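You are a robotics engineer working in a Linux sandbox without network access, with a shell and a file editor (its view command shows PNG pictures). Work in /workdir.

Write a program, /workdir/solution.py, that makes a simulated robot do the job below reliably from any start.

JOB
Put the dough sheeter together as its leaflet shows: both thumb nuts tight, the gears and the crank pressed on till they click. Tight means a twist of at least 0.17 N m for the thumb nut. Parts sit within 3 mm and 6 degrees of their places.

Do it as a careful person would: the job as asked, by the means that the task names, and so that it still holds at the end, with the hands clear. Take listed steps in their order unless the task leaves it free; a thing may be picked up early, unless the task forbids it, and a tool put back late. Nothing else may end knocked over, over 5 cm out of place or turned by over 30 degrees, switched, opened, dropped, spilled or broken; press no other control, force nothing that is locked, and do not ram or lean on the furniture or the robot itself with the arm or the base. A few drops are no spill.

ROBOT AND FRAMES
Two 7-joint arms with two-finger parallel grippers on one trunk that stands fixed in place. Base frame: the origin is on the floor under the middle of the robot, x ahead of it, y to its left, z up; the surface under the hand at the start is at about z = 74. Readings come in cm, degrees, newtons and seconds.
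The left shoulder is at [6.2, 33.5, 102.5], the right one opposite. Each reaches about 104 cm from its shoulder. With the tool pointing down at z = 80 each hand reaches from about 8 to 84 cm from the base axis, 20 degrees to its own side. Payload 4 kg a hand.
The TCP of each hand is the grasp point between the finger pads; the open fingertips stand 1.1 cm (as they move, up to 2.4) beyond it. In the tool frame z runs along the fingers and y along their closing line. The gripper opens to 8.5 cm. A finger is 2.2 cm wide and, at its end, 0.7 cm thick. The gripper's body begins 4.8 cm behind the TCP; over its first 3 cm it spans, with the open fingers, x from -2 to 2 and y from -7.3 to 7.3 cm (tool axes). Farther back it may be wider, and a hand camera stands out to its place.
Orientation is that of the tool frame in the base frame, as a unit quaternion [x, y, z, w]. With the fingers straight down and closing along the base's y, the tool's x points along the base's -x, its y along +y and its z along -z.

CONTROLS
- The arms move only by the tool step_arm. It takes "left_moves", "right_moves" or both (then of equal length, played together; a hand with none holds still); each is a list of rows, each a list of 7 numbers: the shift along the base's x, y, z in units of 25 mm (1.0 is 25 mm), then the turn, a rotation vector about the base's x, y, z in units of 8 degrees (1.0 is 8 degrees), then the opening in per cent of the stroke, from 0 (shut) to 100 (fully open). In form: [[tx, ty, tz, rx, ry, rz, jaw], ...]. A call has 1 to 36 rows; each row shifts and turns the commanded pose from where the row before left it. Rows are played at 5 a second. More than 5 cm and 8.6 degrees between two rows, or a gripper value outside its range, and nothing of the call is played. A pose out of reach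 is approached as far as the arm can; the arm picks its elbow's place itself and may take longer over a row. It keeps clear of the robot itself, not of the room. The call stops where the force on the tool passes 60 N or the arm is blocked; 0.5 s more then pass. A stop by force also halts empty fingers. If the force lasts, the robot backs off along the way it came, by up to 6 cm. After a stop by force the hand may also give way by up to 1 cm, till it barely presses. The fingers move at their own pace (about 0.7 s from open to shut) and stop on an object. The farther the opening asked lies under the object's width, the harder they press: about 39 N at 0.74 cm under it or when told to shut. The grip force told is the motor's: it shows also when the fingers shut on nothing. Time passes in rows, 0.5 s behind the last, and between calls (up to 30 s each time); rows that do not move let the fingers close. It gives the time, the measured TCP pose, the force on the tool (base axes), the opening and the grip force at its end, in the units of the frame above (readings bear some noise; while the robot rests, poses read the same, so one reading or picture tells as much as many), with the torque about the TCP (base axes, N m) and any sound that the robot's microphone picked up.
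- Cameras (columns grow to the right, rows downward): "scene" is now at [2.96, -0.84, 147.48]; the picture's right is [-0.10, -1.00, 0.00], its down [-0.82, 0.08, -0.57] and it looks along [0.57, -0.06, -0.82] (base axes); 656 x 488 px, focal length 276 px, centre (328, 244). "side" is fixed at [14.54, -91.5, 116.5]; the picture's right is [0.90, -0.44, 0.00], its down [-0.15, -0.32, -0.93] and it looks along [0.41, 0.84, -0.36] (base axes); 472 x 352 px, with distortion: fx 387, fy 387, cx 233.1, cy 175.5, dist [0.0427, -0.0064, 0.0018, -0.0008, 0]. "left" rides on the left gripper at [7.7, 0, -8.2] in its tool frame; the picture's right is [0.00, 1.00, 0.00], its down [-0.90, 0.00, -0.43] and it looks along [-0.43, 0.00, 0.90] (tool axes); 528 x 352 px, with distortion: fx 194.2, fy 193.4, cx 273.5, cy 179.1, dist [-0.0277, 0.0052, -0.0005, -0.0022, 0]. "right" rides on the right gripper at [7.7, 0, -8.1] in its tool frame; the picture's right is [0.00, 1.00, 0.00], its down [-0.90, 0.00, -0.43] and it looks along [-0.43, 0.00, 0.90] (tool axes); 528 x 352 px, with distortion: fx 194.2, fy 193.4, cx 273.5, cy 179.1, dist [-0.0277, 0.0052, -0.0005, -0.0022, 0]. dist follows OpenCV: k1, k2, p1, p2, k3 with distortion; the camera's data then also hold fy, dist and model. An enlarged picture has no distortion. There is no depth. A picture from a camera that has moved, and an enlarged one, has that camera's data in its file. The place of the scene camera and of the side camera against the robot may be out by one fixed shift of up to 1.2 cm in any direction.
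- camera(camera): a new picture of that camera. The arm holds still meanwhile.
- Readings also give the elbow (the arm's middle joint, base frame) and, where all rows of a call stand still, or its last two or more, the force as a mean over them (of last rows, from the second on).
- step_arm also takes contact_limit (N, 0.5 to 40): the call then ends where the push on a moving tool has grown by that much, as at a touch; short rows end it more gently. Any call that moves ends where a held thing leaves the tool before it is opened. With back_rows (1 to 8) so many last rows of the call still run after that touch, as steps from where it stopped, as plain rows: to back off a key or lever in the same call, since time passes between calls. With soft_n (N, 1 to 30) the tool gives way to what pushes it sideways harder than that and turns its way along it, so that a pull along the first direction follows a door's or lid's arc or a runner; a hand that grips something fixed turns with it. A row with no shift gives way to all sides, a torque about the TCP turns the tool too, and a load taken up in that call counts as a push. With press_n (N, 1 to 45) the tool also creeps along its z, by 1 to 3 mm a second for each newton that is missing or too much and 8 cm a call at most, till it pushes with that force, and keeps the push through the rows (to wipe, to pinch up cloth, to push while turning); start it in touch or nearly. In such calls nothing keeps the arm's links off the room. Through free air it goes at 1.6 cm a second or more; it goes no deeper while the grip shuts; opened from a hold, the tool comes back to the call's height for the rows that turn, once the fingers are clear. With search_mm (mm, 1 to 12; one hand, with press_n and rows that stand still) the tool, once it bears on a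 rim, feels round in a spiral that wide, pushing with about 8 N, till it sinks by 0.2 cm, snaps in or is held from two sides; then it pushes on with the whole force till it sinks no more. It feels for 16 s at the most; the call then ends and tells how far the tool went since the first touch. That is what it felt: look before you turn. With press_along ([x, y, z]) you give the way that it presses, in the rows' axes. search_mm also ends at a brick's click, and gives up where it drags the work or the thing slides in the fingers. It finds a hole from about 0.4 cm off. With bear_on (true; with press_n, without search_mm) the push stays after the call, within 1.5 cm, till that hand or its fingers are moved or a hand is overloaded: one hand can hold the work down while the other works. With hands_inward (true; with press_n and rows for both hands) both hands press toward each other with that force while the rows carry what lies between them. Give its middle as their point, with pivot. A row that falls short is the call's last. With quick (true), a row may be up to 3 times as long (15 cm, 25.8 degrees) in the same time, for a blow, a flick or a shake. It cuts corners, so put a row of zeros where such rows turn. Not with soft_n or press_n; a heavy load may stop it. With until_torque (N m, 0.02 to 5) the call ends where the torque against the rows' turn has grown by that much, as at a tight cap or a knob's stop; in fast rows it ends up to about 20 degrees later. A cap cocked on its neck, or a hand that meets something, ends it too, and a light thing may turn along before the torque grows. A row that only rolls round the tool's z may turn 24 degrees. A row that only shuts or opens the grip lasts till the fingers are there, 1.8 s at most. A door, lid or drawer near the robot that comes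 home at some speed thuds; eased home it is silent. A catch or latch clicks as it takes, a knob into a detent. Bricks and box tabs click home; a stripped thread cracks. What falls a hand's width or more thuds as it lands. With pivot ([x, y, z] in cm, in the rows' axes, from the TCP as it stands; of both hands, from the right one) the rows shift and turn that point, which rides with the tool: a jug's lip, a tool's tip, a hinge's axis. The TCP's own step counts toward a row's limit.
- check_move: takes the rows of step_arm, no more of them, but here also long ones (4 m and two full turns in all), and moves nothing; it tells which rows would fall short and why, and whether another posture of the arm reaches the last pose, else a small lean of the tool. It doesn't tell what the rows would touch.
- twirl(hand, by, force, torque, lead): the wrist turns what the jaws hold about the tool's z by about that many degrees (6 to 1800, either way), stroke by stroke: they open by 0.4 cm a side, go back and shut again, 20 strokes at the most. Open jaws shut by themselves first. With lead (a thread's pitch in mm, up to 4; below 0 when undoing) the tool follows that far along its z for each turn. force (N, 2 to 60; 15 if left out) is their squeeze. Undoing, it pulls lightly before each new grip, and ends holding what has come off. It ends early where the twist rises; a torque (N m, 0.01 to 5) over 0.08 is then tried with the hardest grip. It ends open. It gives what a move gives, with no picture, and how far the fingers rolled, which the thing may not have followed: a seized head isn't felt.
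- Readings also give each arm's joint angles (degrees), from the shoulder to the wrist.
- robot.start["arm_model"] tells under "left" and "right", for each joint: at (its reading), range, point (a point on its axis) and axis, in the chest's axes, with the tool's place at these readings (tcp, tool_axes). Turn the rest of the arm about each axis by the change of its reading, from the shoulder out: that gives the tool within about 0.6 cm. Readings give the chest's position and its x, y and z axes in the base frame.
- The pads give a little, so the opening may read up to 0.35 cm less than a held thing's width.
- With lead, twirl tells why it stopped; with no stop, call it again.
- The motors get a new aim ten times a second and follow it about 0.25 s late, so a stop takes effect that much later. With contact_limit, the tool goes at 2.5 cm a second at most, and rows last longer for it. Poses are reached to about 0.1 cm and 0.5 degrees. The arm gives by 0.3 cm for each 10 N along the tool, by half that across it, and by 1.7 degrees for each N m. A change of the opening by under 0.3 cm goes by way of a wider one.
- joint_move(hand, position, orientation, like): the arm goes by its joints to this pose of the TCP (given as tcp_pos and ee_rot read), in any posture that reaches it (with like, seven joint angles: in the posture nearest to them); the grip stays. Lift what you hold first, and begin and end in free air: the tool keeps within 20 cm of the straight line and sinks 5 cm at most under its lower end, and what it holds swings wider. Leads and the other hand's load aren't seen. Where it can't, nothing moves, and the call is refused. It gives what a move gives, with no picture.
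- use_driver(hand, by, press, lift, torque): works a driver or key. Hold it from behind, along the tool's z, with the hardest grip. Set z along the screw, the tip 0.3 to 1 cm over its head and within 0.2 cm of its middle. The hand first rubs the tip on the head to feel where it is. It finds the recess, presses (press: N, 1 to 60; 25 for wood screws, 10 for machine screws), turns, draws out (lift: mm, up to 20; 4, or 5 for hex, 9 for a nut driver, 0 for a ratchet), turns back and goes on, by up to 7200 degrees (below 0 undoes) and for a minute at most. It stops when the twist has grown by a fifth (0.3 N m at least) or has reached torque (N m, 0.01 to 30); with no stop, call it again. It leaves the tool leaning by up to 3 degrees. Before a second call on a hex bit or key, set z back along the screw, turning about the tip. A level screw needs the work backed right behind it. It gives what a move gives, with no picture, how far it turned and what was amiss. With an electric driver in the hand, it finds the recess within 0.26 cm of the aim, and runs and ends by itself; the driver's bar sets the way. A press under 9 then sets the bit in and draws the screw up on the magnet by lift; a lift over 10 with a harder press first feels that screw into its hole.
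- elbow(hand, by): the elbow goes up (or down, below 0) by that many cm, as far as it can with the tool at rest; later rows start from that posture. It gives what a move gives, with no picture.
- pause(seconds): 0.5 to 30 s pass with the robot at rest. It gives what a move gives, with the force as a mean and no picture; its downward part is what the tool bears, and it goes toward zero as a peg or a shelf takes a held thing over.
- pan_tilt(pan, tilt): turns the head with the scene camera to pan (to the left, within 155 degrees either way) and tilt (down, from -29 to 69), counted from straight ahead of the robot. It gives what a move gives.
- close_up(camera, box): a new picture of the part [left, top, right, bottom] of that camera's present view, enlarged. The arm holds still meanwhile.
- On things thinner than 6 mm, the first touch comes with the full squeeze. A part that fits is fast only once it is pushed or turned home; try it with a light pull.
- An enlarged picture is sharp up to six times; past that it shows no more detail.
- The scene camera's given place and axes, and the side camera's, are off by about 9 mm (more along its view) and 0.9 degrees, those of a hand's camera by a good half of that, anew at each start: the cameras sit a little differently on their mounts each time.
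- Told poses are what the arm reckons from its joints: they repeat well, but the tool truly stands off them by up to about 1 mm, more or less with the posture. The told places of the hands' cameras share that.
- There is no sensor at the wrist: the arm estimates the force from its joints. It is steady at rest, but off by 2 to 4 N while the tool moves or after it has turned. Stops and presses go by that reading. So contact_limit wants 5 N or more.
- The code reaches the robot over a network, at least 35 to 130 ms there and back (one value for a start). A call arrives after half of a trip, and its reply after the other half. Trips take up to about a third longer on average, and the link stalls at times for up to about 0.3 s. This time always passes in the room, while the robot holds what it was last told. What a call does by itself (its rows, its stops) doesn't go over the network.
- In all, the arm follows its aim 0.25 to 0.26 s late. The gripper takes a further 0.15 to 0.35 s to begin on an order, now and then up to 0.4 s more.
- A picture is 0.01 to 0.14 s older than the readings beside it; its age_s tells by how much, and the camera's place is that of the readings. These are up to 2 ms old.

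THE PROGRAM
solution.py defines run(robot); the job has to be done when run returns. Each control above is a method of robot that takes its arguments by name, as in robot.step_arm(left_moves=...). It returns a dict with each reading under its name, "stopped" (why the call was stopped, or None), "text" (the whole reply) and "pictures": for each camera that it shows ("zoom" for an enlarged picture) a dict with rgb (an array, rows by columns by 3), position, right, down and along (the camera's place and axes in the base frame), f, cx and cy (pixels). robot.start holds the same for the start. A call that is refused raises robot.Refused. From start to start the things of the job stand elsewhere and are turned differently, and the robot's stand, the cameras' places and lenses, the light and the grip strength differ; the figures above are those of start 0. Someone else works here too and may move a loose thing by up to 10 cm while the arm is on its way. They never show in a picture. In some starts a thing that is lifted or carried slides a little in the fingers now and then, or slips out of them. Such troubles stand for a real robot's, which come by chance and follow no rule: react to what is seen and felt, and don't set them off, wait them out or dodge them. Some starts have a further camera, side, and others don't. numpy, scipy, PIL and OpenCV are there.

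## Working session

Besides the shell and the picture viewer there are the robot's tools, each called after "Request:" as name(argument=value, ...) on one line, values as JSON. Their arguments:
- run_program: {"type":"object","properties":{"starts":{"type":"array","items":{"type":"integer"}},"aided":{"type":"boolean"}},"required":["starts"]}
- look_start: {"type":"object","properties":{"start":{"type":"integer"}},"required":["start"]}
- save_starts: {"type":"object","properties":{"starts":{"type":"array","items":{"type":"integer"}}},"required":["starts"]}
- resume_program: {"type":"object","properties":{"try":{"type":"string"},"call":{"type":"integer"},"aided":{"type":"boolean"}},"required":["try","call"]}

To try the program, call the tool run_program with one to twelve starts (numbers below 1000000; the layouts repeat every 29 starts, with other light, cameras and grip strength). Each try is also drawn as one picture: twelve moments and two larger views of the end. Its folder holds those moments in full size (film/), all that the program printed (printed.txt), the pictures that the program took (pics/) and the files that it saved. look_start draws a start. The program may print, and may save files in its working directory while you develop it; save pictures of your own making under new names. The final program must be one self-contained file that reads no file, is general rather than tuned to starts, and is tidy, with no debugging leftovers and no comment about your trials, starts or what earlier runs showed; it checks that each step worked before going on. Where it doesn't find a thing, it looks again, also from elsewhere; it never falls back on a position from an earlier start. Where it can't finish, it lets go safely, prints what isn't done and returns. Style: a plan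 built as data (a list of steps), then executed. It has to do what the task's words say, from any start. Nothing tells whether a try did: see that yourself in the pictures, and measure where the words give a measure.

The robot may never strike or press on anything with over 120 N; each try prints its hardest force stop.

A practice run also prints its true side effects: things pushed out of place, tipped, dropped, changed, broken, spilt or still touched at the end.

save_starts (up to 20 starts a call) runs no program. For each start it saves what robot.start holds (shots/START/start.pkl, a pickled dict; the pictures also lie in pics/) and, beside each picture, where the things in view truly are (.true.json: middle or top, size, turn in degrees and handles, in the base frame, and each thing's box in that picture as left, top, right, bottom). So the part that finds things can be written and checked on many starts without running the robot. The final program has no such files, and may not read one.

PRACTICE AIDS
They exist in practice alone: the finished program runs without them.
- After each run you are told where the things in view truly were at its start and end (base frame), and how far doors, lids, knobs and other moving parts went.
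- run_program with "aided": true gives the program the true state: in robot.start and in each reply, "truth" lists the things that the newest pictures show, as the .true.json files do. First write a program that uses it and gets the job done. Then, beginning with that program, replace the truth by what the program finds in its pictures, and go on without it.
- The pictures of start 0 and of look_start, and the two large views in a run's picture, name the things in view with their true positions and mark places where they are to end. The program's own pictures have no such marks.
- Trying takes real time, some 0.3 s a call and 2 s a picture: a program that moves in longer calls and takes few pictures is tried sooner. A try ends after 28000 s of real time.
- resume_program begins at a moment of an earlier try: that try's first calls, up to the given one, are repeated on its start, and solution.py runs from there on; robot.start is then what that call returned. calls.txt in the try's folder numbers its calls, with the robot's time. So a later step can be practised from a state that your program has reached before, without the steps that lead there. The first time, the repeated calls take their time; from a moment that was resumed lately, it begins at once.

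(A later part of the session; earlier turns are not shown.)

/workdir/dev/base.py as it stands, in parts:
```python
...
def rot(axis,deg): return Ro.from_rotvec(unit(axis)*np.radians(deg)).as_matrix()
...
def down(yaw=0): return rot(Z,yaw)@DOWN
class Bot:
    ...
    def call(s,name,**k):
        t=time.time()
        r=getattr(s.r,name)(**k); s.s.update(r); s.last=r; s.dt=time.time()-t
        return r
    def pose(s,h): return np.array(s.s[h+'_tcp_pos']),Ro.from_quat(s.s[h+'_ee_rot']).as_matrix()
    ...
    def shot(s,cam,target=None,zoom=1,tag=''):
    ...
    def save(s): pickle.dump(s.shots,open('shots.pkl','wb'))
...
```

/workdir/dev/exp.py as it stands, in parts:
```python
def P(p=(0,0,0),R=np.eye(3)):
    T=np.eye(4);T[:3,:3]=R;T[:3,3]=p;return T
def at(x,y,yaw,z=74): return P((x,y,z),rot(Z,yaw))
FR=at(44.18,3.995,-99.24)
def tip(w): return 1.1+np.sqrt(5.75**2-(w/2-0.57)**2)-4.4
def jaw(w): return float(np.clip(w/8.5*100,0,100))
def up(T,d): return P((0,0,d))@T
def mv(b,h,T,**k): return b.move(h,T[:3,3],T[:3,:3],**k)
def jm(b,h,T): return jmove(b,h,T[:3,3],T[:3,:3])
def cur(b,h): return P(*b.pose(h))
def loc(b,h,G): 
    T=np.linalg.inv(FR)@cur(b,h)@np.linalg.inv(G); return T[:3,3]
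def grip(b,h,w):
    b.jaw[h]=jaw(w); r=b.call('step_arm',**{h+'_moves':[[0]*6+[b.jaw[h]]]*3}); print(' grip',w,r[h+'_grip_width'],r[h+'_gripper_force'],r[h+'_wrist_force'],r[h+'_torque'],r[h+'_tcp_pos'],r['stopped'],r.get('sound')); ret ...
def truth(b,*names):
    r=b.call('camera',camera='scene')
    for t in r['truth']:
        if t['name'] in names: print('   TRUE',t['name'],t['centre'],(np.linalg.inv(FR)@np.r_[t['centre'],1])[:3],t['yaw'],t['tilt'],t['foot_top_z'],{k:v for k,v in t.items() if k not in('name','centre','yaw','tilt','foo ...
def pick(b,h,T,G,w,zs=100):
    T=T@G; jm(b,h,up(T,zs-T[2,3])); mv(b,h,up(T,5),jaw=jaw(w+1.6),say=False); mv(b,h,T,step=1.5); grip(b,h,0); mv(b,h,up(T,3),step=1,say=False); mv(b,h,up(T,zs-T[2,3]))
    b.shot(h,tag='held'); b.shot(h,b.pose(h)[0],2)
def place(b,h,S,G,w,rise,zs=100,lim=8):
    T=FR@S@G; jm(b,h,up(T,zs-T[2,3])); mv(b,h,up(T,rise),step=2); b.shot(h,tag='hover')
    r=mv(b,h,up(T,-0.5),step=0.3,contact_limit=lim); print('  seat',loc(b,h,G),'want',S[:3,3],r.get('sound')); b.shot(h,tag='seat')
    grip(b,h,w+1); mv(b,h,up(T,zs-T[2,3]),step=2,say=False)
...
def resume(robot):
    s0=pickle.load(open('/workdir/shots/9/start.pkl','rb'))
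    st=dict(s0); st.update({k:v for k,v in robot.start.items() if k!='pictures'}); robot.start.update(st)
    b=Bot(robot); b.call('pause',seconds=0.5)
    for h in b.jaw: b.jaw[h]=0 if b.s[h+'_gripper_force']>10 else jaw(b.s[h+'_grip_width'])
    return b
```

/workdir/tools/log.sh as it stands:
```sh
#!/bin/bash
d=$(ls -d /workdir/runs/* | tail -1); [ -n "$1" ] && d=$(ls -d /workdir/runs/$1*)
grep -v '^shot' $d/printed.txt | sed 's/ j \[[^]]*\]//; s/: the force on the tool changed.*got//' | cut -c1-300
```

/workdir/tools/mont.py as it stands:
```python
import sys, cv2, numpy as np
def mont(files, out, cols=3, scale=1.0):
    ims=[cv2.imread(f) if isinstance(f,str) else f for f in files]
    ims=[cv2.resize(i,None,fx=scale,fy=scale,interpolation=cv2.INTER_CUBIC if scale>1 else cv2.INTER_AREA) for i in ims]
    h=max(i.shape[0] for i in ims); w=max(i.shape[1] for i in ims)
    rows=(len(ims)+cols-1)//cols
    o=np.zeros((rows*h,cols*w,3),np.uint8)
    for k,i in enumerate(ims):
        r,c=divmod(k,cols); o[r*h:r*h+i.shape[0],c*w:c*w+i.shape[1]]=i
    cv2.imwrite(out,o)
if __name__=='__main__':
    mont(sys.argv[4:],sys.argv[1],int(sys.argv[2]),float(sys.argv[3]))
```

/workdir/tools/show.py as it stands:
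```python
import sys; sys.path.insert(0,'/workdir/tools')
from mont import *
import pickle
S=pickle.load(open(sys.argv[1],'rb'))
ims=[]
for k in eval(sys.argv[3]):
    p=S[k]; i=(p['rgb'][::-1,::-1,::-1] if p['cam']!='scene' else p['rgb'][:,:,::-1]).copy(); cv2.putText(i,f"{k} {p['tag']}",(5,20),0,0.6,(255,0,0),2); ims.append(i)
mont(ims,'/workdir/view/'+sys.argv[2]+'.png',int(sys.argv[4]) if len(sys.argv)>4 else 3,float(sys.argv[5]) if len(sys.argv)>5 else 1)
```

```bash
cd /workdir && tools/log.sh | grep -E 'seat|TRUE|grip 0|rolled|strokes|stopped|^move' | cut -c1-220; python3 tools/show.py runs/010_start9/shots.pkl a "[1,2,3,9,10,11,14,15,26]" 3 0.8
```

```text
move right [28.02 -3.83 78.89] err [-0.151 -0.126  0.056] [ 0.405 -0.601  0.154] F [-3.6, -2.6, 5.2] w 3.6  t 296.8 dt 0.9
 grip 0 2.02 40.3 [-0.6, -1.0, -0.5] [-0.09, -0.36, 0.17] [28.14, -3.74, 78.88] None None
move right [ 28.17  -3.62 100.05] err [-0.001  0.084  0.05 ] [-0.182  0.14   0.154] F [-0.3, 0.2, -1.2] w 2.02  t 301.6 dt 1.6
move right [42.62 -5.76 95.61] err [ 0.014 -0.082  0.036] [0.123 0.105 0.293] F [-0.7, 0.6, -1.2] w 2.02  t 316.9 dt 1.1
move right [42.55 -5.68 91.57] err [-0.056 -0.002  0.996] [-0.485 -0.306  0.179] F [0.8, -0.5, 1.3] w 2.02 stopped in row 16 (right hand) t 320.8 dt 3.9
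  seat [ 9.847 -0.023 12.736] want [ 9.8   0.   12.24] None
move right [26.4   6.35 79.02] err [0.071 0.045 0.186] [ 0.262 -0.44   0.305] F [0.3, -1.8, 7.0] w 3.6  t 340.7 dt 0.6
 grip 0 2.02 41.1 [1.7, -1.3, 5.4] [-0.17, -0.18, 0.37] [26.35, 6.39, 78.99] None None
move right [ 26.28   6.29 100.02] err [-0.049 -0.015  0.02 ] [ 0.096 -0.062 -0.205] F [0.2, -0.7, -0.1] w 2.02  t 345.2 dt 1.5
move right [45.75 13.67 95.59] err [-0.004  0.002  0.016] [0.009 0.114 0.293] F [2.0, -0.3, 0.6] w 2.02  t 359.9 dt 1.1
move right [45.74 13.7  91.23] err [-0.014  0.032  0.656] [ 0.21  -0.247  0.293] F [-1.8, 0.2, 0.9] w 2.02 stopped in row 17 (right hand) t 364.1 dt 3.5
  seat [-9.85  -0.001 12.396] want [-9.8   0.   12.24] None
   TRUE sheeter frame [44.0, 2.8, 82.9] [1.208 0.014 8.9  ] -99.0 0 [74.0, 91.8] {}
   TRUE bearing cap [42.7, -5.7, 88.5] [ 9.807  0.096 14.5  ] -99.0 0 [86.3, 90.7] {}
   TRUE bearing cap [45.7, 13.7, 88.5] [-9.823 -0.058 14.5  ] -100.0 0 [86.3, 90.7] {}
move left [37.5  34.19 76.96] err [ 0.075  0.057 -0.074] [-0.106 -0.122 -0.204] F [3.0, -3.0, 1.5] w 3.56  t 390.6 dt 0.6
 grip 0 1.8 40.9 [2.3, -1.6, 6.4] [0.61, 0.51, -0.2] [37.52, 34.17, 77.17] None None
move left [ 37.47  34.07 100.08] err [ 0.045 -0.063  0.08 ] [0.114 0.008 0.139] F [1.6, -2.7, -0.3] w 1.8  t 395.1 dt 1.3
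move left [46.81  3.61 95.83] err [-0.035  0.049 -0.044] [ 0.249  0.061 -0.415] F [0.6, -0.3, -0.5] w 1.8  t 411.7 dt 1.4
move left [46.8   3.55 92.47] err [-0.045 -0.011  0.696] [0.    0.    0.157] F [-0.7, 0.0, 0.0] w 1.8 stopped in row 14 (left hand) t 415.3 dt 3.9
  seat [ 0.019  2.657 15.436] want [ 0.    2.7  15.24] None
   TRUE sheeter frame [44.0, 2.8, 82.9] [1.208 0.014 8.9  ] -99.0 0 [74.0, 91.8] {}
   TRUE tie bar [46.8, 3.7, 90.4] [-0.13   2.633 16.4  ] 81.0 0 [89.3, 91.5] {}
move right [ 36.06 -14.41  77.24] err [ 0.023 -0.076 -0.025] [ 0.115 -0.229 -0.229] F [-1.1, -0.6, 0.7] w 4.0  t 436.4 dt 0.7
 grip 0 2.23 40.4 [-0.7, -0.6, 1.0] [0.15, -0.05, -0.09] [36.05, -14.41, 77.28] None None
move right [ 35.97 -14.25  99.96] err [-0.067  0.084 -0.04 ] [0.229 0.115 0.458] F [-1.0, 0.5, -1.0] w 2.23  t 440.9 dt 1.6
move right [45.26 -6.17 96.2 ] err [-0.011 -0.059  0.035] [ 0.352  0.087 -0.402] F [-0.9, 0.1, -0.6] w 2.23  t 443.8 dt 0.8
move right [45.24 -6.13 94.11] err [-0.031 -0.019  0.945] [0.238 0.096 0.065] F [0.0, 0.0, 1.0] w 2.23 stopped in row 14 (right hand) t 447.3 dt 3.4
  seat [ 9.811  2.664 16.845]
fingers rolled: 720.0
strokes: 5 [ 9.807  2.667 16.685] 51.40281271934509
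{'stopped': None, 'time': 495.9, 'right_tcp_pos': [45.24, -6.08, 93.95], 'right_ee_rot': [0.997, -0.083, 0.0, 0.005], 'right_wrist_force': [-1.2, -0.1, 0.3], 'right_mean force': [-1.21, -0.12, 0.36], 'right_torque': [-0.
   TRUE thumb nut [45.3, -6.1, 91.5] [ 9.784  2.726 17.5  ] -32.0 0 [90.6, 92.5] {}
   TRUE thumb nut [45.2, -18.3, 74.9] [21.842  4.587  0.9  ] -163.0 0 [74.0, 75.9] {}
fingers rolled: 720.0
strokes: 6 [ 9.821  2.645 16.415] 66.26454162597656
{'stopped': None, 'time': 557.3, 'right_tcp_pos': [45.2, -6.05, 93.68], 'right_ee_rot': [0.997, -0.08, 0.003, 0.011], 'right_wrist_force': [-0.1, -0.9, -0.2], 'right_mean force': [-0.15, -0.96, -0.15], 'right_torque': [-
   TRUE thumb nut [45.3, -6.1, 91.3] [ 9.784  2.726 17.3  ] -31.0 0 [90.3, 92.2] {}
   TRUE thumb nut [45.2, -18.3, 74.9] [21.842  4.587  0.9  ] -163.0 0 [74.0, 75.9] {}
fingers rolled: 720.0
strokes: 6 [ 9.849  2.668 16.266] 74.80552935600281
{'stopped': None, 'time': 618.2, 'right_tcp_pos': [45.24, -6.05, 93.53], 'right_ee_rot': [0.997, -0.077, 0.0, 0.016], 'right_wrist_force': [-1.6, -1.1, -0.4], 'right_mean force': [-1.75, -0.83, -0.11], 'right_torque': [-
   TRUE thumb nut [45.3, -6.1, 91.0] [ 9.784  2.726 17.   ] -31.0 0 [90.1, 92.0] {}
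   TRUE thumb nut [45.2, -18.3, 74.9] [21.842  4.587  0.9  ] -163.0 0 [74.0, 75.9] {}
move right [45.27 -6.04 99.53] err [0.03 0.01 0.  ] [-0.237 -0.097  0.002] F [-1.4, -1.7, -0.5] w 0.0  t 619.9 dt 0.8
move right [ 45.25 -18.32  77.2 ] err [ 0.05  -0.02  -0.065] [-0.115 -0.229 -0.115] F [-0.4, 1.0, -0.5] w 4.0  t 633.4 dt 1.0
 grip 0 2.23 40.9 [-0.5, 1.0, -0.2] [-0.2, -0.06, -0.01] [45.25, -18.33, 77.23] None None
move right [ 45.06 -18.33  99.95] err [-0.14 -0.03 -0.05] [ 0.115 -0.229 -0.115] F [0.0, 1.3, -1.5] w 2.23  t 638.2 dt 1.9
move right [48.43 13.23 96.22] err [ 0.011 -0.004  0.055] [ 0.457 -0.037 -0.049] F [-1.0, -0.8, 0.6] w 2.23  t 642.7 dt 1.2
move right [48.48 13.2  94.03] err [ 0.061 -0.034  0.865] [-0.238 -0.096 -0.164] F [1.0, 0.8, 0.3] w 2.23 stopped in row 15 (right hand) t 646.4 dt 4.2
  seat [-9.764  2.774 16.765]
fingers rolled: 720.0
strokes: 5 [-9.795  2.59  16.535] 62.57980942726135
{'stopped': None, 'time': 695.1, 'right_tcp_pos': [48.35, 13.27, 93.8], 'right_ee_rot': [0.997, -0.08, -0.006, 0.004], 'right_wrist_force': [0.7, -0.3, -1.1], 'right_mean force': [0.86, -0.06, -0.97], 'right_torque': [-0
   TRUE thumb nut [45.3, -6.1, 91.0] [ 9.784  2.726 17.   ] -31.0 0 [90.1, 92.0] {}
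   TRUE thumb nut [48.4, 13.3, 91.5] [-9.862  2.671 17.5  ] -167.0 0 [90.6, 92.5] {}
fingers rolled: 720.0
strokes: 6 [-9.763  2.642 16.256] 83.41229724884033
{'stopped': None, 'time': 753.8, 'right_tcp_pos': [48.43, 13.24, 93.52], 'right_ee_rot': [0.997, -0.081, -0.011, 0.006], 'right_wrist_force': [-0.7, 0.0, -2.2], 'right_mean force': [-0.87, -0.32, -2.23], 'right_torque': 
   TRUE thumb nut [45.3, -6.1, 91.0] [ 9.784  2.726 17.   ] -31.0 0 [90.1, 92.0] {}
   TRUE thumb nut [48.4, 13.2, 91.3] [-9.763  2.687 17.3  ] -167.0 0 [90.3, 92.2] {}
fingers rolled: 720.0
strokes: 6 [-9.772  2.579 15.946] 71.10540628433228
{'stopped': None, 'time': 811.9, 'right_tcp_pos': [48.4, 13.23, 93.21], 'right_ee_rot': [0.996, -0.085, -0.016, 0.002], 'right_wrist_force': [0.4, -0.3, -0.4], 'right_mean force': [0.24, -0.68, -0.71], 'right_torque': [-
   TRUE thumb nut [45.3, -6.1, 91.0] [ 9.784  2.726 17.   ] -31.0 0 [90.1, 92.0] {}
   TRUE thumb nut [48.4, 13.3, 91.0] [-9.862  2.671 17.   ] -167.0 0 [90.1, 92.0] {}
move right [48.43 13.22 99.25] err [ 0.03 -0.01  0.04] [0. 0. 0.] F [-0.6, -0.2, -0.8] w 0.0  t 813.6 dt 1.1
   TRUE sheeter frame [44.0, 2.8, 82.9] [1.208 0.014 8.9  ] -99.0 0 [74.0, 91.8] {}
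   TRUE thumb nut [45.3, -6.1, 91.0] [ 9.784  2.726 17.   ] -31.0 0 [90.1, 92.0] {}
   TRUE thumb nut [48.4, 13.3, 91.0] [-9.862  2.671 17.   ] -167.0 0 [90.1, 92.0] {}
```

View /workdir/view/a.png

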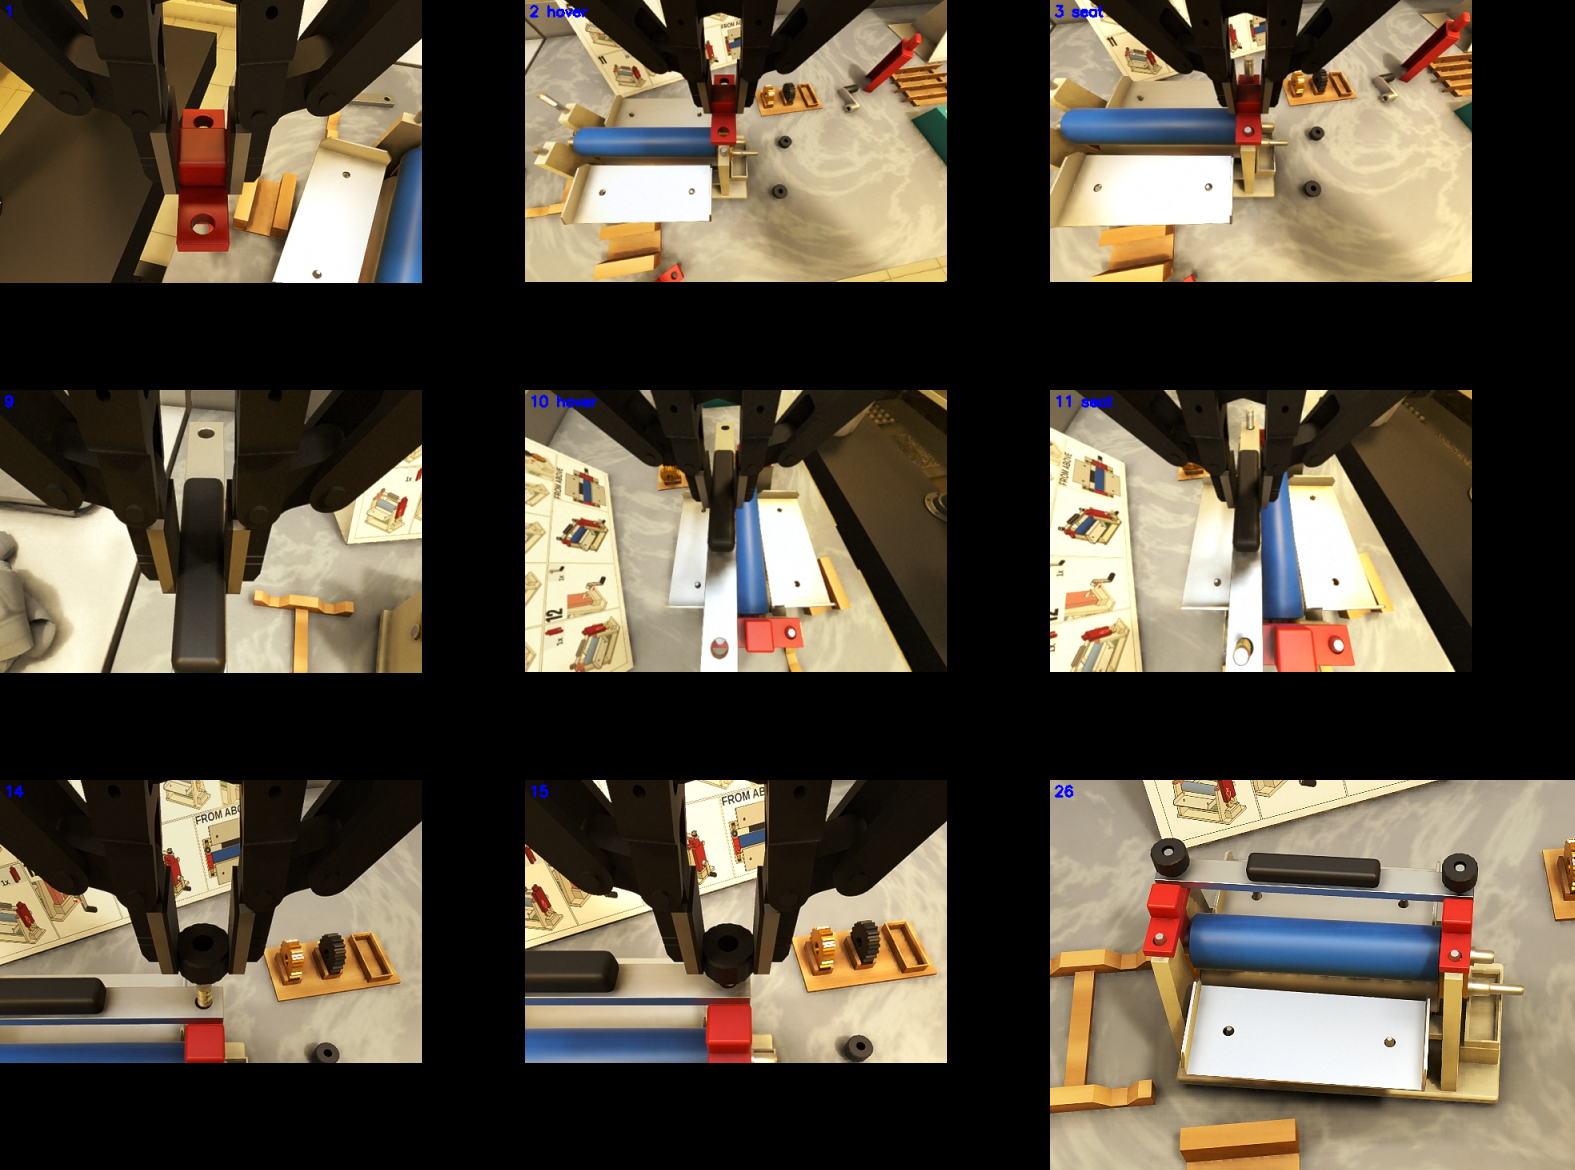

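```bash
cd /workdir && head -3 runs/010_start9/calls.txt; tail -40 runs/010_start9/calls.txt | tr '\n' ';'
cat dev/base.py dev/exp.py > solution.py; cat >> solution.py <<'EOF'
def brief(r,h): return {k:v for k,v in r.items() if k not in ('text','truth','pictures','chest position','chest axes','head pan, tilt') and not k.startswith('left' if h=='right' else 'right') and 'elbow' not in k}
def run(robot):
    b=resume(robot)
    try:
        h='right'
        G=P((0,0,.85+tip(2.4)),down(90))
        T=FR@P((9.8,2.7,16.1))@G; jm(b,h,up(T,6)); mv(b,h,up(T,3),jaw=jaw(3.4)); mv(b,h,T,step=1)
        r=b.call('twirl',hand=h,by=360,force=20,torque=0.25,lead=1.25); print(brief(r,h),b.dt); truth(b,'thumb nut')
        b.jaw[h]=jaw(3.4); mv(b,h,up(cur(b,h),6))
        T=FR@P((-9.8,2.7,16.1))@G; jm(b,h,up(T,6)); mv(b,h,T,step=1); grip(b,h,0)
        r=b.call('step_arm',right_moves=[[0,0,-.125*12/360/2.5,0,0,-1.5,0]]*20,until_torque=0.12); print(brief(r,h),b.dt); truth(b,'thumb nut')
        for k in range(8):
            r=b.call('step_arm',right_moves=[[0,0,0,0,0,-.125,0]]*1); r=b.call('pause',seconds=.5); print(r[h+'_torque'],r[h+'_joint angles'][6],r.get('sound'))
        truth(b,'thumb nut','sheeter frame')
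        grip(b,h,3.4)
        for k in range(4): r=b.call('pause',seconds=.5); print(r[h+'_torque'],r[h+'_joint angles'][6],r.get('sound'))
        mv(b,h,up(cur(b,h),6))
        # brass gear: part x = axis
        G=P(R=rot(Y,30))@P((0,0,tip(4.2)-1.0),down(180))
        T=at(56.61,-17.60,-90,76.5)@G; jm(b,h,up(T,20)); mv(b,h,up(T,6),jaw=jaw(5.6)); mv(b,h,T,step=1); b.shot(h); grip(b,h,0); mv(b,h,up(T,3),step=1); mv(b,h,up(T,20)); b.shot(h,b.pose(h)[0],3)
        T=FR@P((16.5,0,7.2))@G; jm(b,h,up(T,16)); mv(b,h,T); b.shot(h,b.pose(h)[0],3); truth(b,'brass gear')
        for x in (14,12.9,12.4,12.1,11.9,11.7,11.5,11.3):
            r=mv(b,h,FR@P((x,0,7.2))@G,step=.2,contact_limit=15); print(loc(b,h,G),brief(r,h)); 
        b.shot(h,b.pose(h)[0],3); truth(b,'brass gear','sheeter frame','steel roller')
        b.shot('scene',FR[:3,3]+[0,-8,8],4)
    finally: b.save()
EOF
```

```text
1 9.9 s joint_move
2 25.9 s joint_move
3 27.3 s step_arm
175 443.8 s step_arm;176 443.9 s close_up;177 447.3 s step_arm;178 447.4 s close_up;179 495.9 s twirl;180 496.0 s camera;181 496.1 s close_up;182 557.3 s twirl;183 557.4 s camera;184 557.5 s close_up;185 618.2 s twirl;186 618.3 s camera;187 618.4 s close_up;188 619.9 s step_arm;189 630.4 s joint_move;190 632.0 s step_arm;191 633.4 s step_arm;192 635.2 s step_arm;193 636.6 s step_arm;194 638.2 s step_arm;195 638.3 s camera;196 638.4 s close_up;197 641.5 s joint_move;198 642.7 s step_arm;199 642.8 s close_up;200 646.4 s step_arm;201 646.5 s close_up;202 695.1 s twirl;203 695.1 s camera;204 695.3 s close_up;205 753.8 s twirl;206 753.9 s camera;207 754.0 s close_up;208 811.9 s twirl;209 812.0 s camera;210 812.1 s close_up;211 813.6 s step_arm;212 818.6 s joint_move;213 818.6 s camera;214 818.7 s close_up;
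```

Request:
resume_program(try="010_start9", call=211, aided=true)

```text
start 9: the program ran to its end; ended at 903 s after 58 calls; force stops 0; side effects: sheeter frame is still touched; sheeter gear low is still touched; picture: runs/011_start9/film.png
truly, at the start (base frame, cm): sheeter frame middle [44.0, 2.8, 82.9], turned -99.0 degrees; roller scraper middle [47.1, 40.8, 75.8], turned -5.0 degrees; steel roller middle [47.5, 20.5, 76.5], turned -90.0 degrees; blue roller middle [46.3, 27.5, 76.5], turned -90.0 degrees; bearing block middle [28.5, -11.6, 75.8], turned -35.0 degrees; bearing cap middle [28.2, -3.7, 76.2], turned 15.0 degrees; feed shelf middle [42.4, -26.9, 75.0], turned -14.0 degrees; bearing block middle [25.6, -23.7, 75.8], turned 98.0 degrees; bearing cap middle [26.4, 6.3, 76.2], turned 25.0 degrees; feed shelf middle [34.9, -40.7, 75.0], turned 154.0 degrees; tie bar middle [37.4, 34.1, 75.1], turned -172.0 degrees; gear guard middle [58.3, -45.8, 80.2], turned -128.0 degrees; thumb nut middle [36.1, -14.3, 74.9], turned -25.0 degrees; thumb nut middle [45.2, -18.3, 74.9], turned -163.0 degrees; brass gear middle [56.6, -17.6, 76.5], turned -180.0 degrees; black gear middle [56.6, -22.4, 76.5], turned -180.0 degrees
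truly, at the end (base frame, cm): sheeter frame middle [44.0, 2.8, 82.9], turned -99.0 degrees; steel roller middle [43.9, 2.0, 81.2], turned 171.0 degrees; blue roller middle [44.0, 3.2, 85.5], turned 171.0 degrees; bearing block middle [45.7, 13.7, 84.0], turned -99.0 degrees; bearing cap middle [42.7, -5.7, 88.5], turned -99.0 degrees; feed shelf middle [50.2, 3.1, 83.6], turned -99.0 degrees; bearing block middle [42.6, -5.6, 84.0], turned 81.0 degrees; bearing cap middle [45.7, 13.7, 88.5], turned -99.0 degrees; feed shelf middle [38.1, 4.9, 84.2], turned 83.0 degrees; tie bar middle [46.8, 3.6, 90.4], turned 81.0 degrees; gear guard middle [58.3, -45.8, 80.2], turned -128.0 degrees; thumb nut middle [45.3, -6.1, 91.0], turned -51.0 degrees; thumb nut middle [48.4, 13.2, 91.0], turned 176.0 degrees; brass gear middle [42.4, -7.6, 81.2], turned 179.0 degrees; black gear middle [56.6, -22.4, 76.5], turned -180.0 degrees; crank handle middle [54.0, -38.2, 75.0], turned 7.0 degrees
939 -0.011  7.224] {'stopped': None, 'time': 899.8, 'right_tcp_pos': [42.15, -8.4, 82.3], 'right_ee_rot': [-0.626, 0.736, 0.167, 0.198], 'right_wrist_force': [-1.5, -0.8, 3.9], 'right_torque': [-0.04, 0.11, 0.02], 'right_grip_width': 4.21, 'right_gripper_force': 40.4, 'right_joint angles': [4.1, 33.6, -15.2, 124.1, -63.5, 20.8, -55.4], "right joints allow a turn about the tool's z of": [130.0, -360.0]}
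move right [42.16 -8.29 82.31] err [-0.042 -0.124  0.034] [-0.139 -0.088 -0.114] F [-2.6, -4.3, 4.5] w 4.21 j [4.5, 33.6, -14.9, 124.0, -63.3, 20.9, -55.9]  t 900.8 dt 1.6
[11.831 -0.018  7.232] {'stopped': None, 'time': 900.8, 'right_tcp_pos': [42.16, -8.29, 82.31], 'right_ee_rot': [-0.625, 0.736, 0.166, 0.197], 'right_wrist_force': [-2.6, -4.3, 4.5], 'right_torque': [0.05, 0.04, 0.08], 'right_grip_width': 4.21, 'right_gripper_force': 41.0, 'right_joint angles': [4.5, 33.6, -14.9, 124.0, -63.3, 20.9, -55.9], "right joints allow a turn about the tool's z of": [130.0, -360.0]}
move right [42.17 -8.28 82.32] err [-0.064 -0.311  0.044] [-0.243  0.114  0.115] F [-5.0, -9.2, 5.6] w 4.21 j [5.2, 33.5, -14.2, 123.7, -62.4, 21.3, -56.9]  t 901.8 dt 1.7
[11.822 -0.016  7.241] {'stopped': None, 'time': 901.8, 'right_tcp_pos': [42.17, -8.28, 82.32], 'right_ee_rot': [-0.627, 0.736, 0.167, 0.195], 'right_wrist_force': [-5.0, -9.2, 5.6], 'right_torque': [-0.02, -0.05, -0.11], 'right_grip_width': 4.21, 'right_gripper_force': 40.2, 'right_joint angles': [5.2, 33.5, -14.2, 123.7, -62.4, 21.3, -56.9], "right joints allow a turn about the tool's z of": [130.0, -360.0]}
move right [42.17 -8.27 82.32] err [-0.096 -0.498  0.044] [-0.292  0.218  0.05 ] F [-8.4, -19.2, 10.4] w 4.21 j [5.4, 33.5, -14.0, 123.6, -62.2, 21.5, -57.3]  t 902.9 dt 2.3
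[11.813 -0.018  7.24 ] {'stopped': None, 'time': 902.9, 'right_tcp_pos': [42.17, -8.27, 82.32], 'right_ee_rot': [-0.626, 0.736, 0.167, 0.194], 'right_wrist_force': [-8.4, -19.2, 10.4], 'right_torque': [-0.07, 0.02, 0.16], 'right_grip_width': 4.21, 'right_gripper_force': 40.3, 'right_joint angles': [5.4, 33.5, -14.0, 123.6, -62.2, 21.5, -57.3], "right joints allow a turn about the tool's z of": [130.0, -360.0]}
shot 3 right  572.9 (354, 528, 3) dt 0.7
   TRUE sheeter frame [44.0, 2.8, 82.9] [1.208 0.014 8.9  ] -99.0 0 [74.0, 91.8] {}
   TRUE steel roller [43.9, 2.0, 81.2] [2.014 0.044 7.2  ] 171.0 90 [78.9, 83.5] {}
   TRUE brass gear [42.4, -7.6, 81.2] [11.73   0.105  7.2  ] 179.0 89 [78.9, 83.4] {}
shot 4 scene  1276.9 (488, 656, 3) dt 0.8
```

```bash
cd /workdir; d=$(ls -d runs/* | tail -1); grep -v '^shot' $d/printed.txt | sed 's/right_//g' | cut -c1-520; python3 tools/show.py $d/shots.pkl a "range(5)" 3 1
```

```text
jmove right [-0.001  0.001  0.025] [ 34.234  25.139   0.     83.922   0.005  70.946 136.532] [34.2, 25.1, 0.1, 84.0, -0.1, 70.9, 136.6] None 824.1 dt 6.2
move right [45.24 -6.13 96.38] err [-0.031 -0.019  0.015] [ 0.114 -0.009 -0.049] F [0.0, 0.4, 1.0] w 3.38 j [34.0, 26.5, -0.4, 87.5, 0.1, 65.9, 136.4]  t 825.4 dt 0.9
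move right [45.3  -6.09 93.37] err [0.029 0.021 0.005] [-0.466 -0.077  0.065] F [-1.3, 0.4, 0.0] w 3.38 j [35.0, 28.6, 0.9, 90.0, -0.1, 61.5, 136.6]  t 826.8 dt 0.7
{'stopped': 'the twist at the wrist rose to the torque asked for', 'time': 839.1, 'tcp_pos': [45.3, -6.13, 93.37], 'ee_rot': [0.248, 0.969, -0.003, 0.0], 'wrist_force': [-0.6, 0.0, -1.2], 'mean force': [-0.45, 0.01, -1.15], 'torque': [0.05, -0.22, 0.02], 'grip_width': 3.46, 'gripper_force': 0.1, 'joint angles': [37.1, 28.6, 4.3, 90.1, -2.1, 61.6, 118.9], 'fingers rolled': 11.0, 'strokes': 2} 15.677093744277954
   TRUE thumb nut [45.3, -6.1, 91.0] [ 9.784  2.726 17.   ] -51.0 0 [90.1, 92.0] {}
   TRUE thumb nut [48.4, 13.2, 91.0] [-9.763  2.687 17.   ] -167.0 0 [90.1, 92.0] {}
move right [45.26 -6.15 99.36] err [-0.04 -0.02 -0.01] [0. 0. 0.] F [-1.3, 0.1, -2.4] w 3.46 j [36.7, 25.1, 3.7, 83.9, -1.4, 71.2, 118.3]  t 840.1 dt 0.8
jmove right [0.031 0.016 0.035] [ 47.342  48.067   0.     42.467   0.007  89.472 123.426] [47.0, 48.3, -1.1, 41.9, 0.9, 89.9, 123.1] None 842.9 dt 1.5
move right [48.44 13.23 93.35] err [ 0.021 -0.004 -0.015] [-0.114  0.009  0.065] F [-1.4, 0.5, 0.0] w 3.46 j [46.7, 49.3, -1.8, 51.0, 1.4, 79.8, 122.7]  t 844.9 dt 1.3
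 grip 0 2.2 40.6 [0.3, 0.7, -0.6] [-0.13, -0.13, -0.03] [48.47, 13.22, 93.3] None None
{'stopped': 'stopped in row 2 (right hand): the torque grew by the amount asked; the commanded pose is now the measured one', 'time': 847.5, 'tcp_pos': [48.47, 13.21, 93.3], 'ee_rot': [0.169, 0.986, 0.003, 0.0], 'wrist_force': [-1.0, -1.4, 0.1], 'torque': [0.13, -0.23, -0.15], 'grip_width': 2.2, 'gripper_force': 40.8, 'joint angles': [47.1, 49.0, -0.3, 51.8, 0.1, 79.0, 113.2], "right joints allow a turn about the tool's z of": [310.0, -70.0], 'stopped in row 2 (right hand)': 'the torque grew by the amount asked; th
   TRUE thumb nut [45.3, -6.1, 91.0] [ 9.784  2.726 17.   ] -51.0 0 [90.1, 92.0] {}
   TRUE thumb nut [48.4, 13.2, 91.0] [-9.763  2.687 17.   ] -177.0 0 [90.1, 92.0] {}
[0.01, -0.02, 0.15] 112.5 None
[-0.01, -0.02, 0.15] 111.6 None
[0.06, 0.08, 0.17] 110.8 None
[-0.01, -0.2, 0.23] 109.9 None
[0.25, -0.23, 0.21] 109.0 None
[0.03, 0.08, 0.22] 107.9 None
[0.01, 0.07, 0.22] 107.1 None
[-0.05, 0.05, 0.19] 106.3 None
   TRUE sheeter frame [44.0, 2.8, 82.9] [1.208 0.014 8.9  ] -99.0 0 [74.0, 91.8] {}
   TRUE thumb nut [45.3, -6.1, 91.0] [ 9.784  2.726 17.   ] -51.0 0 [90.1, 92.0] {}
   TRUE thumb nut [48.4, 13.2, 91.0] [-9.763  2.687 17.   ] 176.0 0 [90.1, 92.0] {}
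 grip 3.4 3.46 0.1 [0.2, -1.0, 0.8] [0.11, -0.13, 0.04] [48.45, 13.17, 93.25] None None
[0.11, -0.11, 0.04] 105.9 None
[0.09, -0.12, 0.03] 105.9 None
[0.09, -0.12, 0.02] 105.9 None
[0.08, -0.12, 0.03] 105.9 None
move right [48.4  13.16 99.35] err [-0.05 -0.01  0.09] [ 0.084 -0.138 -0.   ] F [0.1, -0.8, -1.0] w 3.46 j [47.5, 47.7, 0.7, 43.1, -0.7, 89.0, 105.6]  t 869.6 dt 0.6
jmove right [-0.01   0.021  0.004] [ -0.932  32.077   0.     83.918 -32.582  68.152 -75.539] [-0.6, 32.1, 0.3, 83.6, -32.4, 68.5, -75.7] None 879.5 dt 5.0
move right [ 56.62 -18.26  83.54] err [ 0.01  -0.039 -0.036] [ 0.254 -0.214 -0.141] F [0.2, 0.8, -0.5] w 5.65 j [-2.7, 43.4, -2.5, 93.1, -38.2, 50.6, -62.6]  t 880.9 dt 0.8
move right [ 56.62 -18.22  77.7 ] err [0.01  0.001 0.124] [ 0.176 -0.136 -0.12 ] F [0.2, 0.1, 0.4] w 5.65 j [-3.6, 49.7, -4.2, 94.3, -40.6, 44.2, -57.6]  t 882.6 dt 1.2
 grip 0 4.21 40.5 [-1.8, -0.1, 1.0] [-0.11, 0.09, 0.08] [56.53, -18.24, 77.68] None None
move right [ 56.69 -18.18  80.61] err [0.08  0.041 0.034] [ 0.176 -0.063  0.235] F [-0.3, 0.1, -3.1] w 4.21 j [-2.8, 46.6, -3.0, 93.5, -39.2, 47.7, -60.2]  t 886.2 dt 1.0
move right [ 56.58 -18.24  97.58] err [-0.03  -0.019  0.004] [-0.513  0.042 -0.156] F [0.4, -1.3, -3.1] w 4.21 j [0.2, 31.9, 1.4, 83.9, -32.8, 68.3, -75.6]  t 887.6 dt 1.1
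jmove right [-0.031  0.024  0.004] [  8.104  11.007   0.    115.567 -38.185  50.533 -83.257] [7.6, 11.0, -0.8, 115.4, -37.8, 50.5, -83.8] None 889.9 dt 1.8
move right [ 41.38 -13.    82.29] err [-0.051 -0.096  0.014] [-0.065  0.121  0.034] F [-0.1, 2.0, -0.5] w 4.21 j [-2.8, 32.5, -14.6, 127.1, -62.2, 23.4, -49.9]  t 891.3 dt 1.1
   TRUE brass gear [41.5, -12.3, 81.1] [16.514 -0.029  7.1  ] 176.0 90 [78.8, 83.4] {}
move right [ 41.86 -10.44  82.27] err [ 0.028 -0.003 -0.006] [-0.174 -0.263 -0.072] F [0.3, -2.4, -2.3] w 4.21 j [0.9, 33.1, -15.4, 125.7, -63.5, 21.4, -52.4]  t 894.8 dt 2.8
[14.001  0.034  7.192] {'stopped': None, 'time': 894.8, 'tcp_pos': [41.86, -10.44, 82.27], 'ee_rot': [-0.626, 0.736, 0.165, 0.198], 'wrist_force': [0.3, -2.4, -2.3], 'torque': [0.49, 0.03, 0.05], 'grip_width': 4.21, 'gripper_force': 40.9, 'joint angles': [0.9, 33.1, -15.4, 125.7, -63.5, 21.4, -52.4], "right joints allow a turn about the tool's z of": [130.0, -360.0]}
move right [42.04 -9.38 82.27] err [ 0.031 -0.029 -0.006] [ 0.397 -0.251  0.033] F [-0.2, 0.2, -2.4] w 4.21 j [1.7, 33.7, -16.1, 125.0, -64.5, 20.9, -52.6]  t 896.6 dt 1.3
[12.916  0.038  7.199] {'stopped': None, 'time': 896.6, 'tcp_pos': [42.04, -9.38, 82.27], 'ee_rot': [-0.626, 0.735, 0.169, 0.201], 'wrist_force': [-0.2, 0.2, -2.4], 'torque': [0.03, -0.1, 0.06], 'grip_width': 4.21, 'gripper_force': 40.3, 'joint angles': [1.7, 33.7, -16.1, 125.0, -64.5, 20.9, -52.6], "right joints allow a turn about the tool's z of": [130.0, -360.0]}
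move right [42.08 -8.86 82.32] err [-0.009 -0.003  0.044] [-0.049  0.319 -0.08 ] F [-0.3, -0.8, 0.6] w 4.21 j [4.0, 33.5, -14.4, 124.1, -62.5, 21.8, -56.0]  t 897.8 dt 1.3
[12.406 -0.014  7.243] {'stopped': None, 'time': 897.8, 'tcp_pos': [42.08, -8.86, 82.32], 'ee_rot': [-0.625, 0.737, 0.169, 0.195], 'wrist_force': [-0.3, -0.8, 0.6], 'torque': [-0.03, 0.03, -0.02], 'grip_width': 4.21, 'gripper_force': 40.0, 'joint angles': [4.0, 33.5, -14.4, 124.1, -62.5, 21.8, -56.0], "right joints allow a turn about the tool's z of": [130.0, -360.0]}
move right [42.09 -8.56 82.31] err [-0.047  0.001  0.034] [-0.005 -0.119 -0.027] F [-0.2, -1.2, 2.2] w 4.21 j [3.8, 33.6, -15.3, 124.4, -63.7, 20.7, -55.0]  t 898.8 dt 1.6
[12.106 -0.044  7.234] {'stopped': None, 'time': 898.8, 'tcp_pos': [42.09, -8.56, 82.31], 'ee_rot': [-0.626, 0.736, 0.167, 0.198], 'wrist_force': [-0.2, -1.2, 2.2], 'torque': [0.03, 0.06, -0.06], 'grip_width': 4.21, 'gripper_force': 40.3, 'joint angles': [3.8, 33.6, -15.3, 124.4, -63.7, 20.7, -55.0], "right joints allow a turn about the tool's z of": [130.0, -360.0]}
move right [42.15 -8.4  82.3 ] err [-0.019 -0.036  0.024] [-0.005 -0.119 -0.027] F [-1.5, -0.8, 3.9] w 4.21 j [4.1, 33.6, -15.2, 124.1, -63.5, 20.8, -55.4]  t 899.8 dt 1.7
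[11.939 -0.011  7.224] {'stopped': None, 'time': 899.8, 'tcp_pos': [42.15, -8.4, 82.3], 'ee_rot': [-0.626, 0.736, 0.167, 0.198], 'wrist_force': [-1.5, -0.8, 3.9], 'torque': [-0.04, 0.11, 0.02], 'grip_width': 4.21, 'gripper_force': 40.4, 'joint angles': [4.1, 33.6, -15.2, 124.1, -63.5, 20.8, -55.4], "right joints allow a turn about the tool's z of": [130.0, -360.0]}
move right [42.16 -8.29 82.31] err [-0.042 -0.124  0.034] [-0.139 -0.088 -0.114] F [-2.6, -4.3, 4.5] w 4.21 j [4.5, 33.6, -14.9, 124.0, -63.3, 20.9, -55.9]  t 900.8 dt 1.6
[11.831 -0.018  7.232] {'stopped': None, 'time': 900.8, 'tcp_pos': [42.16, -8.29, 82.31], 'ee_rot': [-0.625, 0.736, 0.166, 0.197], 'wrist_force': [-2.6, -4.3, 4.5], 'torque': [0.05, 0.04, 0.08], 'grip_width': 4.21, 'gripper_force': 41.0, 'joint angles': [4.5, 33.6, -14.9, 124.0, -63.3, 20.9, -55.9], "right joints allow a turn about the tool's z of": [130.0, -360.0]}
move right [42.17 -8.28 82.32] err [-0.064 -0.311  0.044] [-0.243  0.114  0.115] F [-5.0, -9.2, 5.6] w 4.21 j [5.2, 33.5, -14.2, 123.7, -62.4, 21.3, -56.9]  t 901.8 dt 1.7
[11.822 -0.016  7.241] {'stopped': None, 'time': 901.8, 'tcp_pos': [42.17, -8.28, 82.32], 'ee_rot': [-0.627, 0.736, 0.167, 0.195], 'wrist_force': [-5.0, -9.2, 5.6], 'torque': [-0.02, -0.05, -0.11], 'grip_width': 4.21, 'gripper_force': 40.2, 'joint angles': [5.2, 33.5, -14.2, 123.7, -62.4, 21.3, -56.9], "right joints allow a turn about the tool's z of": [130.0, -360.0]}
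move right [42.17 -8.27 82.32] err [-0.096 -0.498  0.044] [-0.292  0.218  0.05 ] F [-8.4, -19.2, 10.4] w 4.21 j [5.4, 33.5, -14.0, 123.6, -62.2, 21.5, -57.3]  t 902.9 dt 2.3
[11.813 -0.018  7.24 ] {'stopped': None, 'time': 902.9, 'tcp_pos': [42.17, -8.27, 82.32], 'ee_rot': [-0.626, 0.736, 0.167, 0.194], 'wrist_force': [-8.4, -19.2, 10.4], 'torque': [-0.07, 0.02, 0.16], 'grip_width': 4.21, 'gripper_force': 40.3, 'joint angles': [5.4, 33.5, -14.0, 123.6, -62.2, 21.5, -57.3], "right joints allow a turn about the tool's z of": [130.0, -360.0]}
   TRUE sheeter frame [44.0, 2.8, 82.9] [1.208 0.014 8.9  ] -99.0 0 [74.0, 91.8] {}
   TRUE steel roller [43.9, 2.0, 81.2] [2.014 0.044 7.2  ] 171.0 90 [78.9, 83.5] {}
   TRUE brass gear [42.4, -7.6, 81.2] [11.73   0.105  7.2  ] 179.0 89 [78.9, 83.4] {}
```

View /workdir/view/a.png

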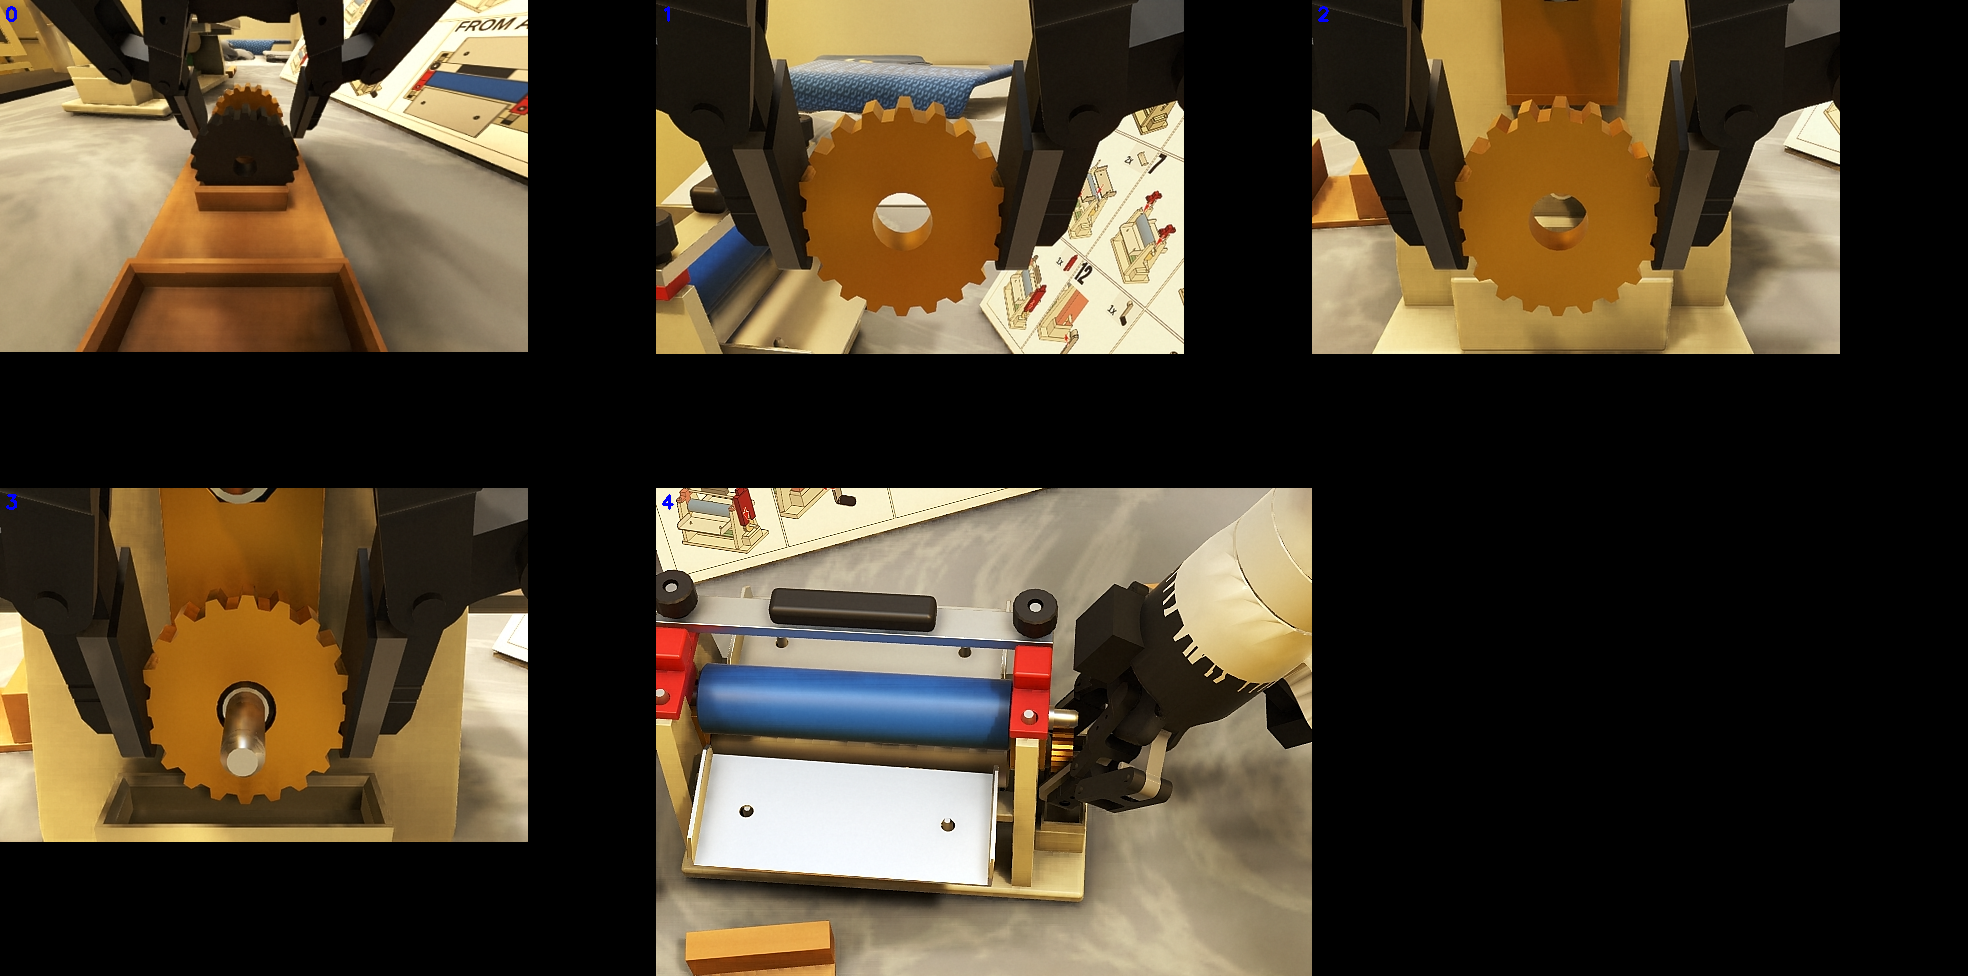

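```bash
cd /workdir && cat >> dev/exp.py <<'EOF'
def brief(r,h): return {k:v for k,v in r.items() if k not in ('text','truth','pictures','chest position','chest axes','head pan, tilt','time') and not k.startswith('left') and not k.startswith('right')}
EOF
cat dev/base.py dev/exp.py > solution.py; cat >> solution.py <<'EOF'
def run(robot):
    b=resume(robot)
    try:
        h='right'
        for pos,z,name in (((56.61,-17.60),7.2,'brass gear'),((56.60,-22.44),11.46,'black gear')):
            G=P(R=rot(Y,30))@P((0.45,0,tip(4.2)-0.8),down(180))
            T=at(*pos,-90,76.5)@G; jm(b,h,up(T,20)); mv(b,h,up(T,6),jaw=jaw(5.6)); mv(b,h,T,step=1); grip(b,h,0); mv(b,h,up(T,20)); b.shot(h,b.pose(h)[0],3)
            T=FR@P((16.5,0,z))@G; jm(b,h,up(T,16)); mv(b,h,T); b.shot(h,b.pose(h)[0],3); truth(b,name)
            for x in (13.3,12.4,12.1,11.9,11.7,11.5,11.3):
                r=mv(b,h,FR@P((x,0,z))@G,step=.3,contact_limit=15); print(loc(b,h,G),brief(r,h)); 
            b.shot(h,b.pose(h)[0],3); truth(b,name,'sheeter frame','steel roller','blue roller')
            for x in (11.8,12.1):
                r=mv(b,h,FR@P((x,0,z))@G,step=.3); print(loc(b,h,G),brief(r,h)); 
            grip(b,h,5.2); mv(b,h,FR@P((15,0,z))@G); mv(b,h,FR@P((15,0,22))@G); truth(b,name)
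        G=P((0.4,0,10.6+tip(3)),down(180))
        pick(b,h,at(58.243,-45.74,-127.7),G,3,105); place(b,h,P((11.98,0,3.9)),G,3,11,108); truth(b,'gear guard','sheeter frame')
        G=P((1.3,0,tip(2)-0.8),down(180))
        pick(b,h,at(51.07,-35.62,-82.85,75),G,2.4,100)
        T=FR@P((16,0,7.2))@G; jm(b,h,up(T,16)); mv(b,h,T); b.shot(h,b.pose(h)[0],2); truth(b,'crank handle')
        for x in (14.6,14.2,13.9,13.7,13.5,13.3,13.1,12.9):
            r=mv(b,h,FR@P((x,0,7.2))@G,step=.3,contact_limit=15); print(loc(b,h,G),brief(r,h)); 
        b.shot(h,b.pose(h)[0],2); truth(b,'crank handle','sheeter frame','gear guard')
        b.shot('scene',FR[:3,3]+[0,-8,8],4)
        grip(b,h,3.5); mv(b,h,FR@P((15,0,22))@G); truth(b,'crank handle'); b.call('pause',seconds=3); truth(b,'crank handle')
        b.shot('scene',FR[:3,3]+[0,-8,8],4)
    finally: b.save()
EOF
```

```text
(no output)
```

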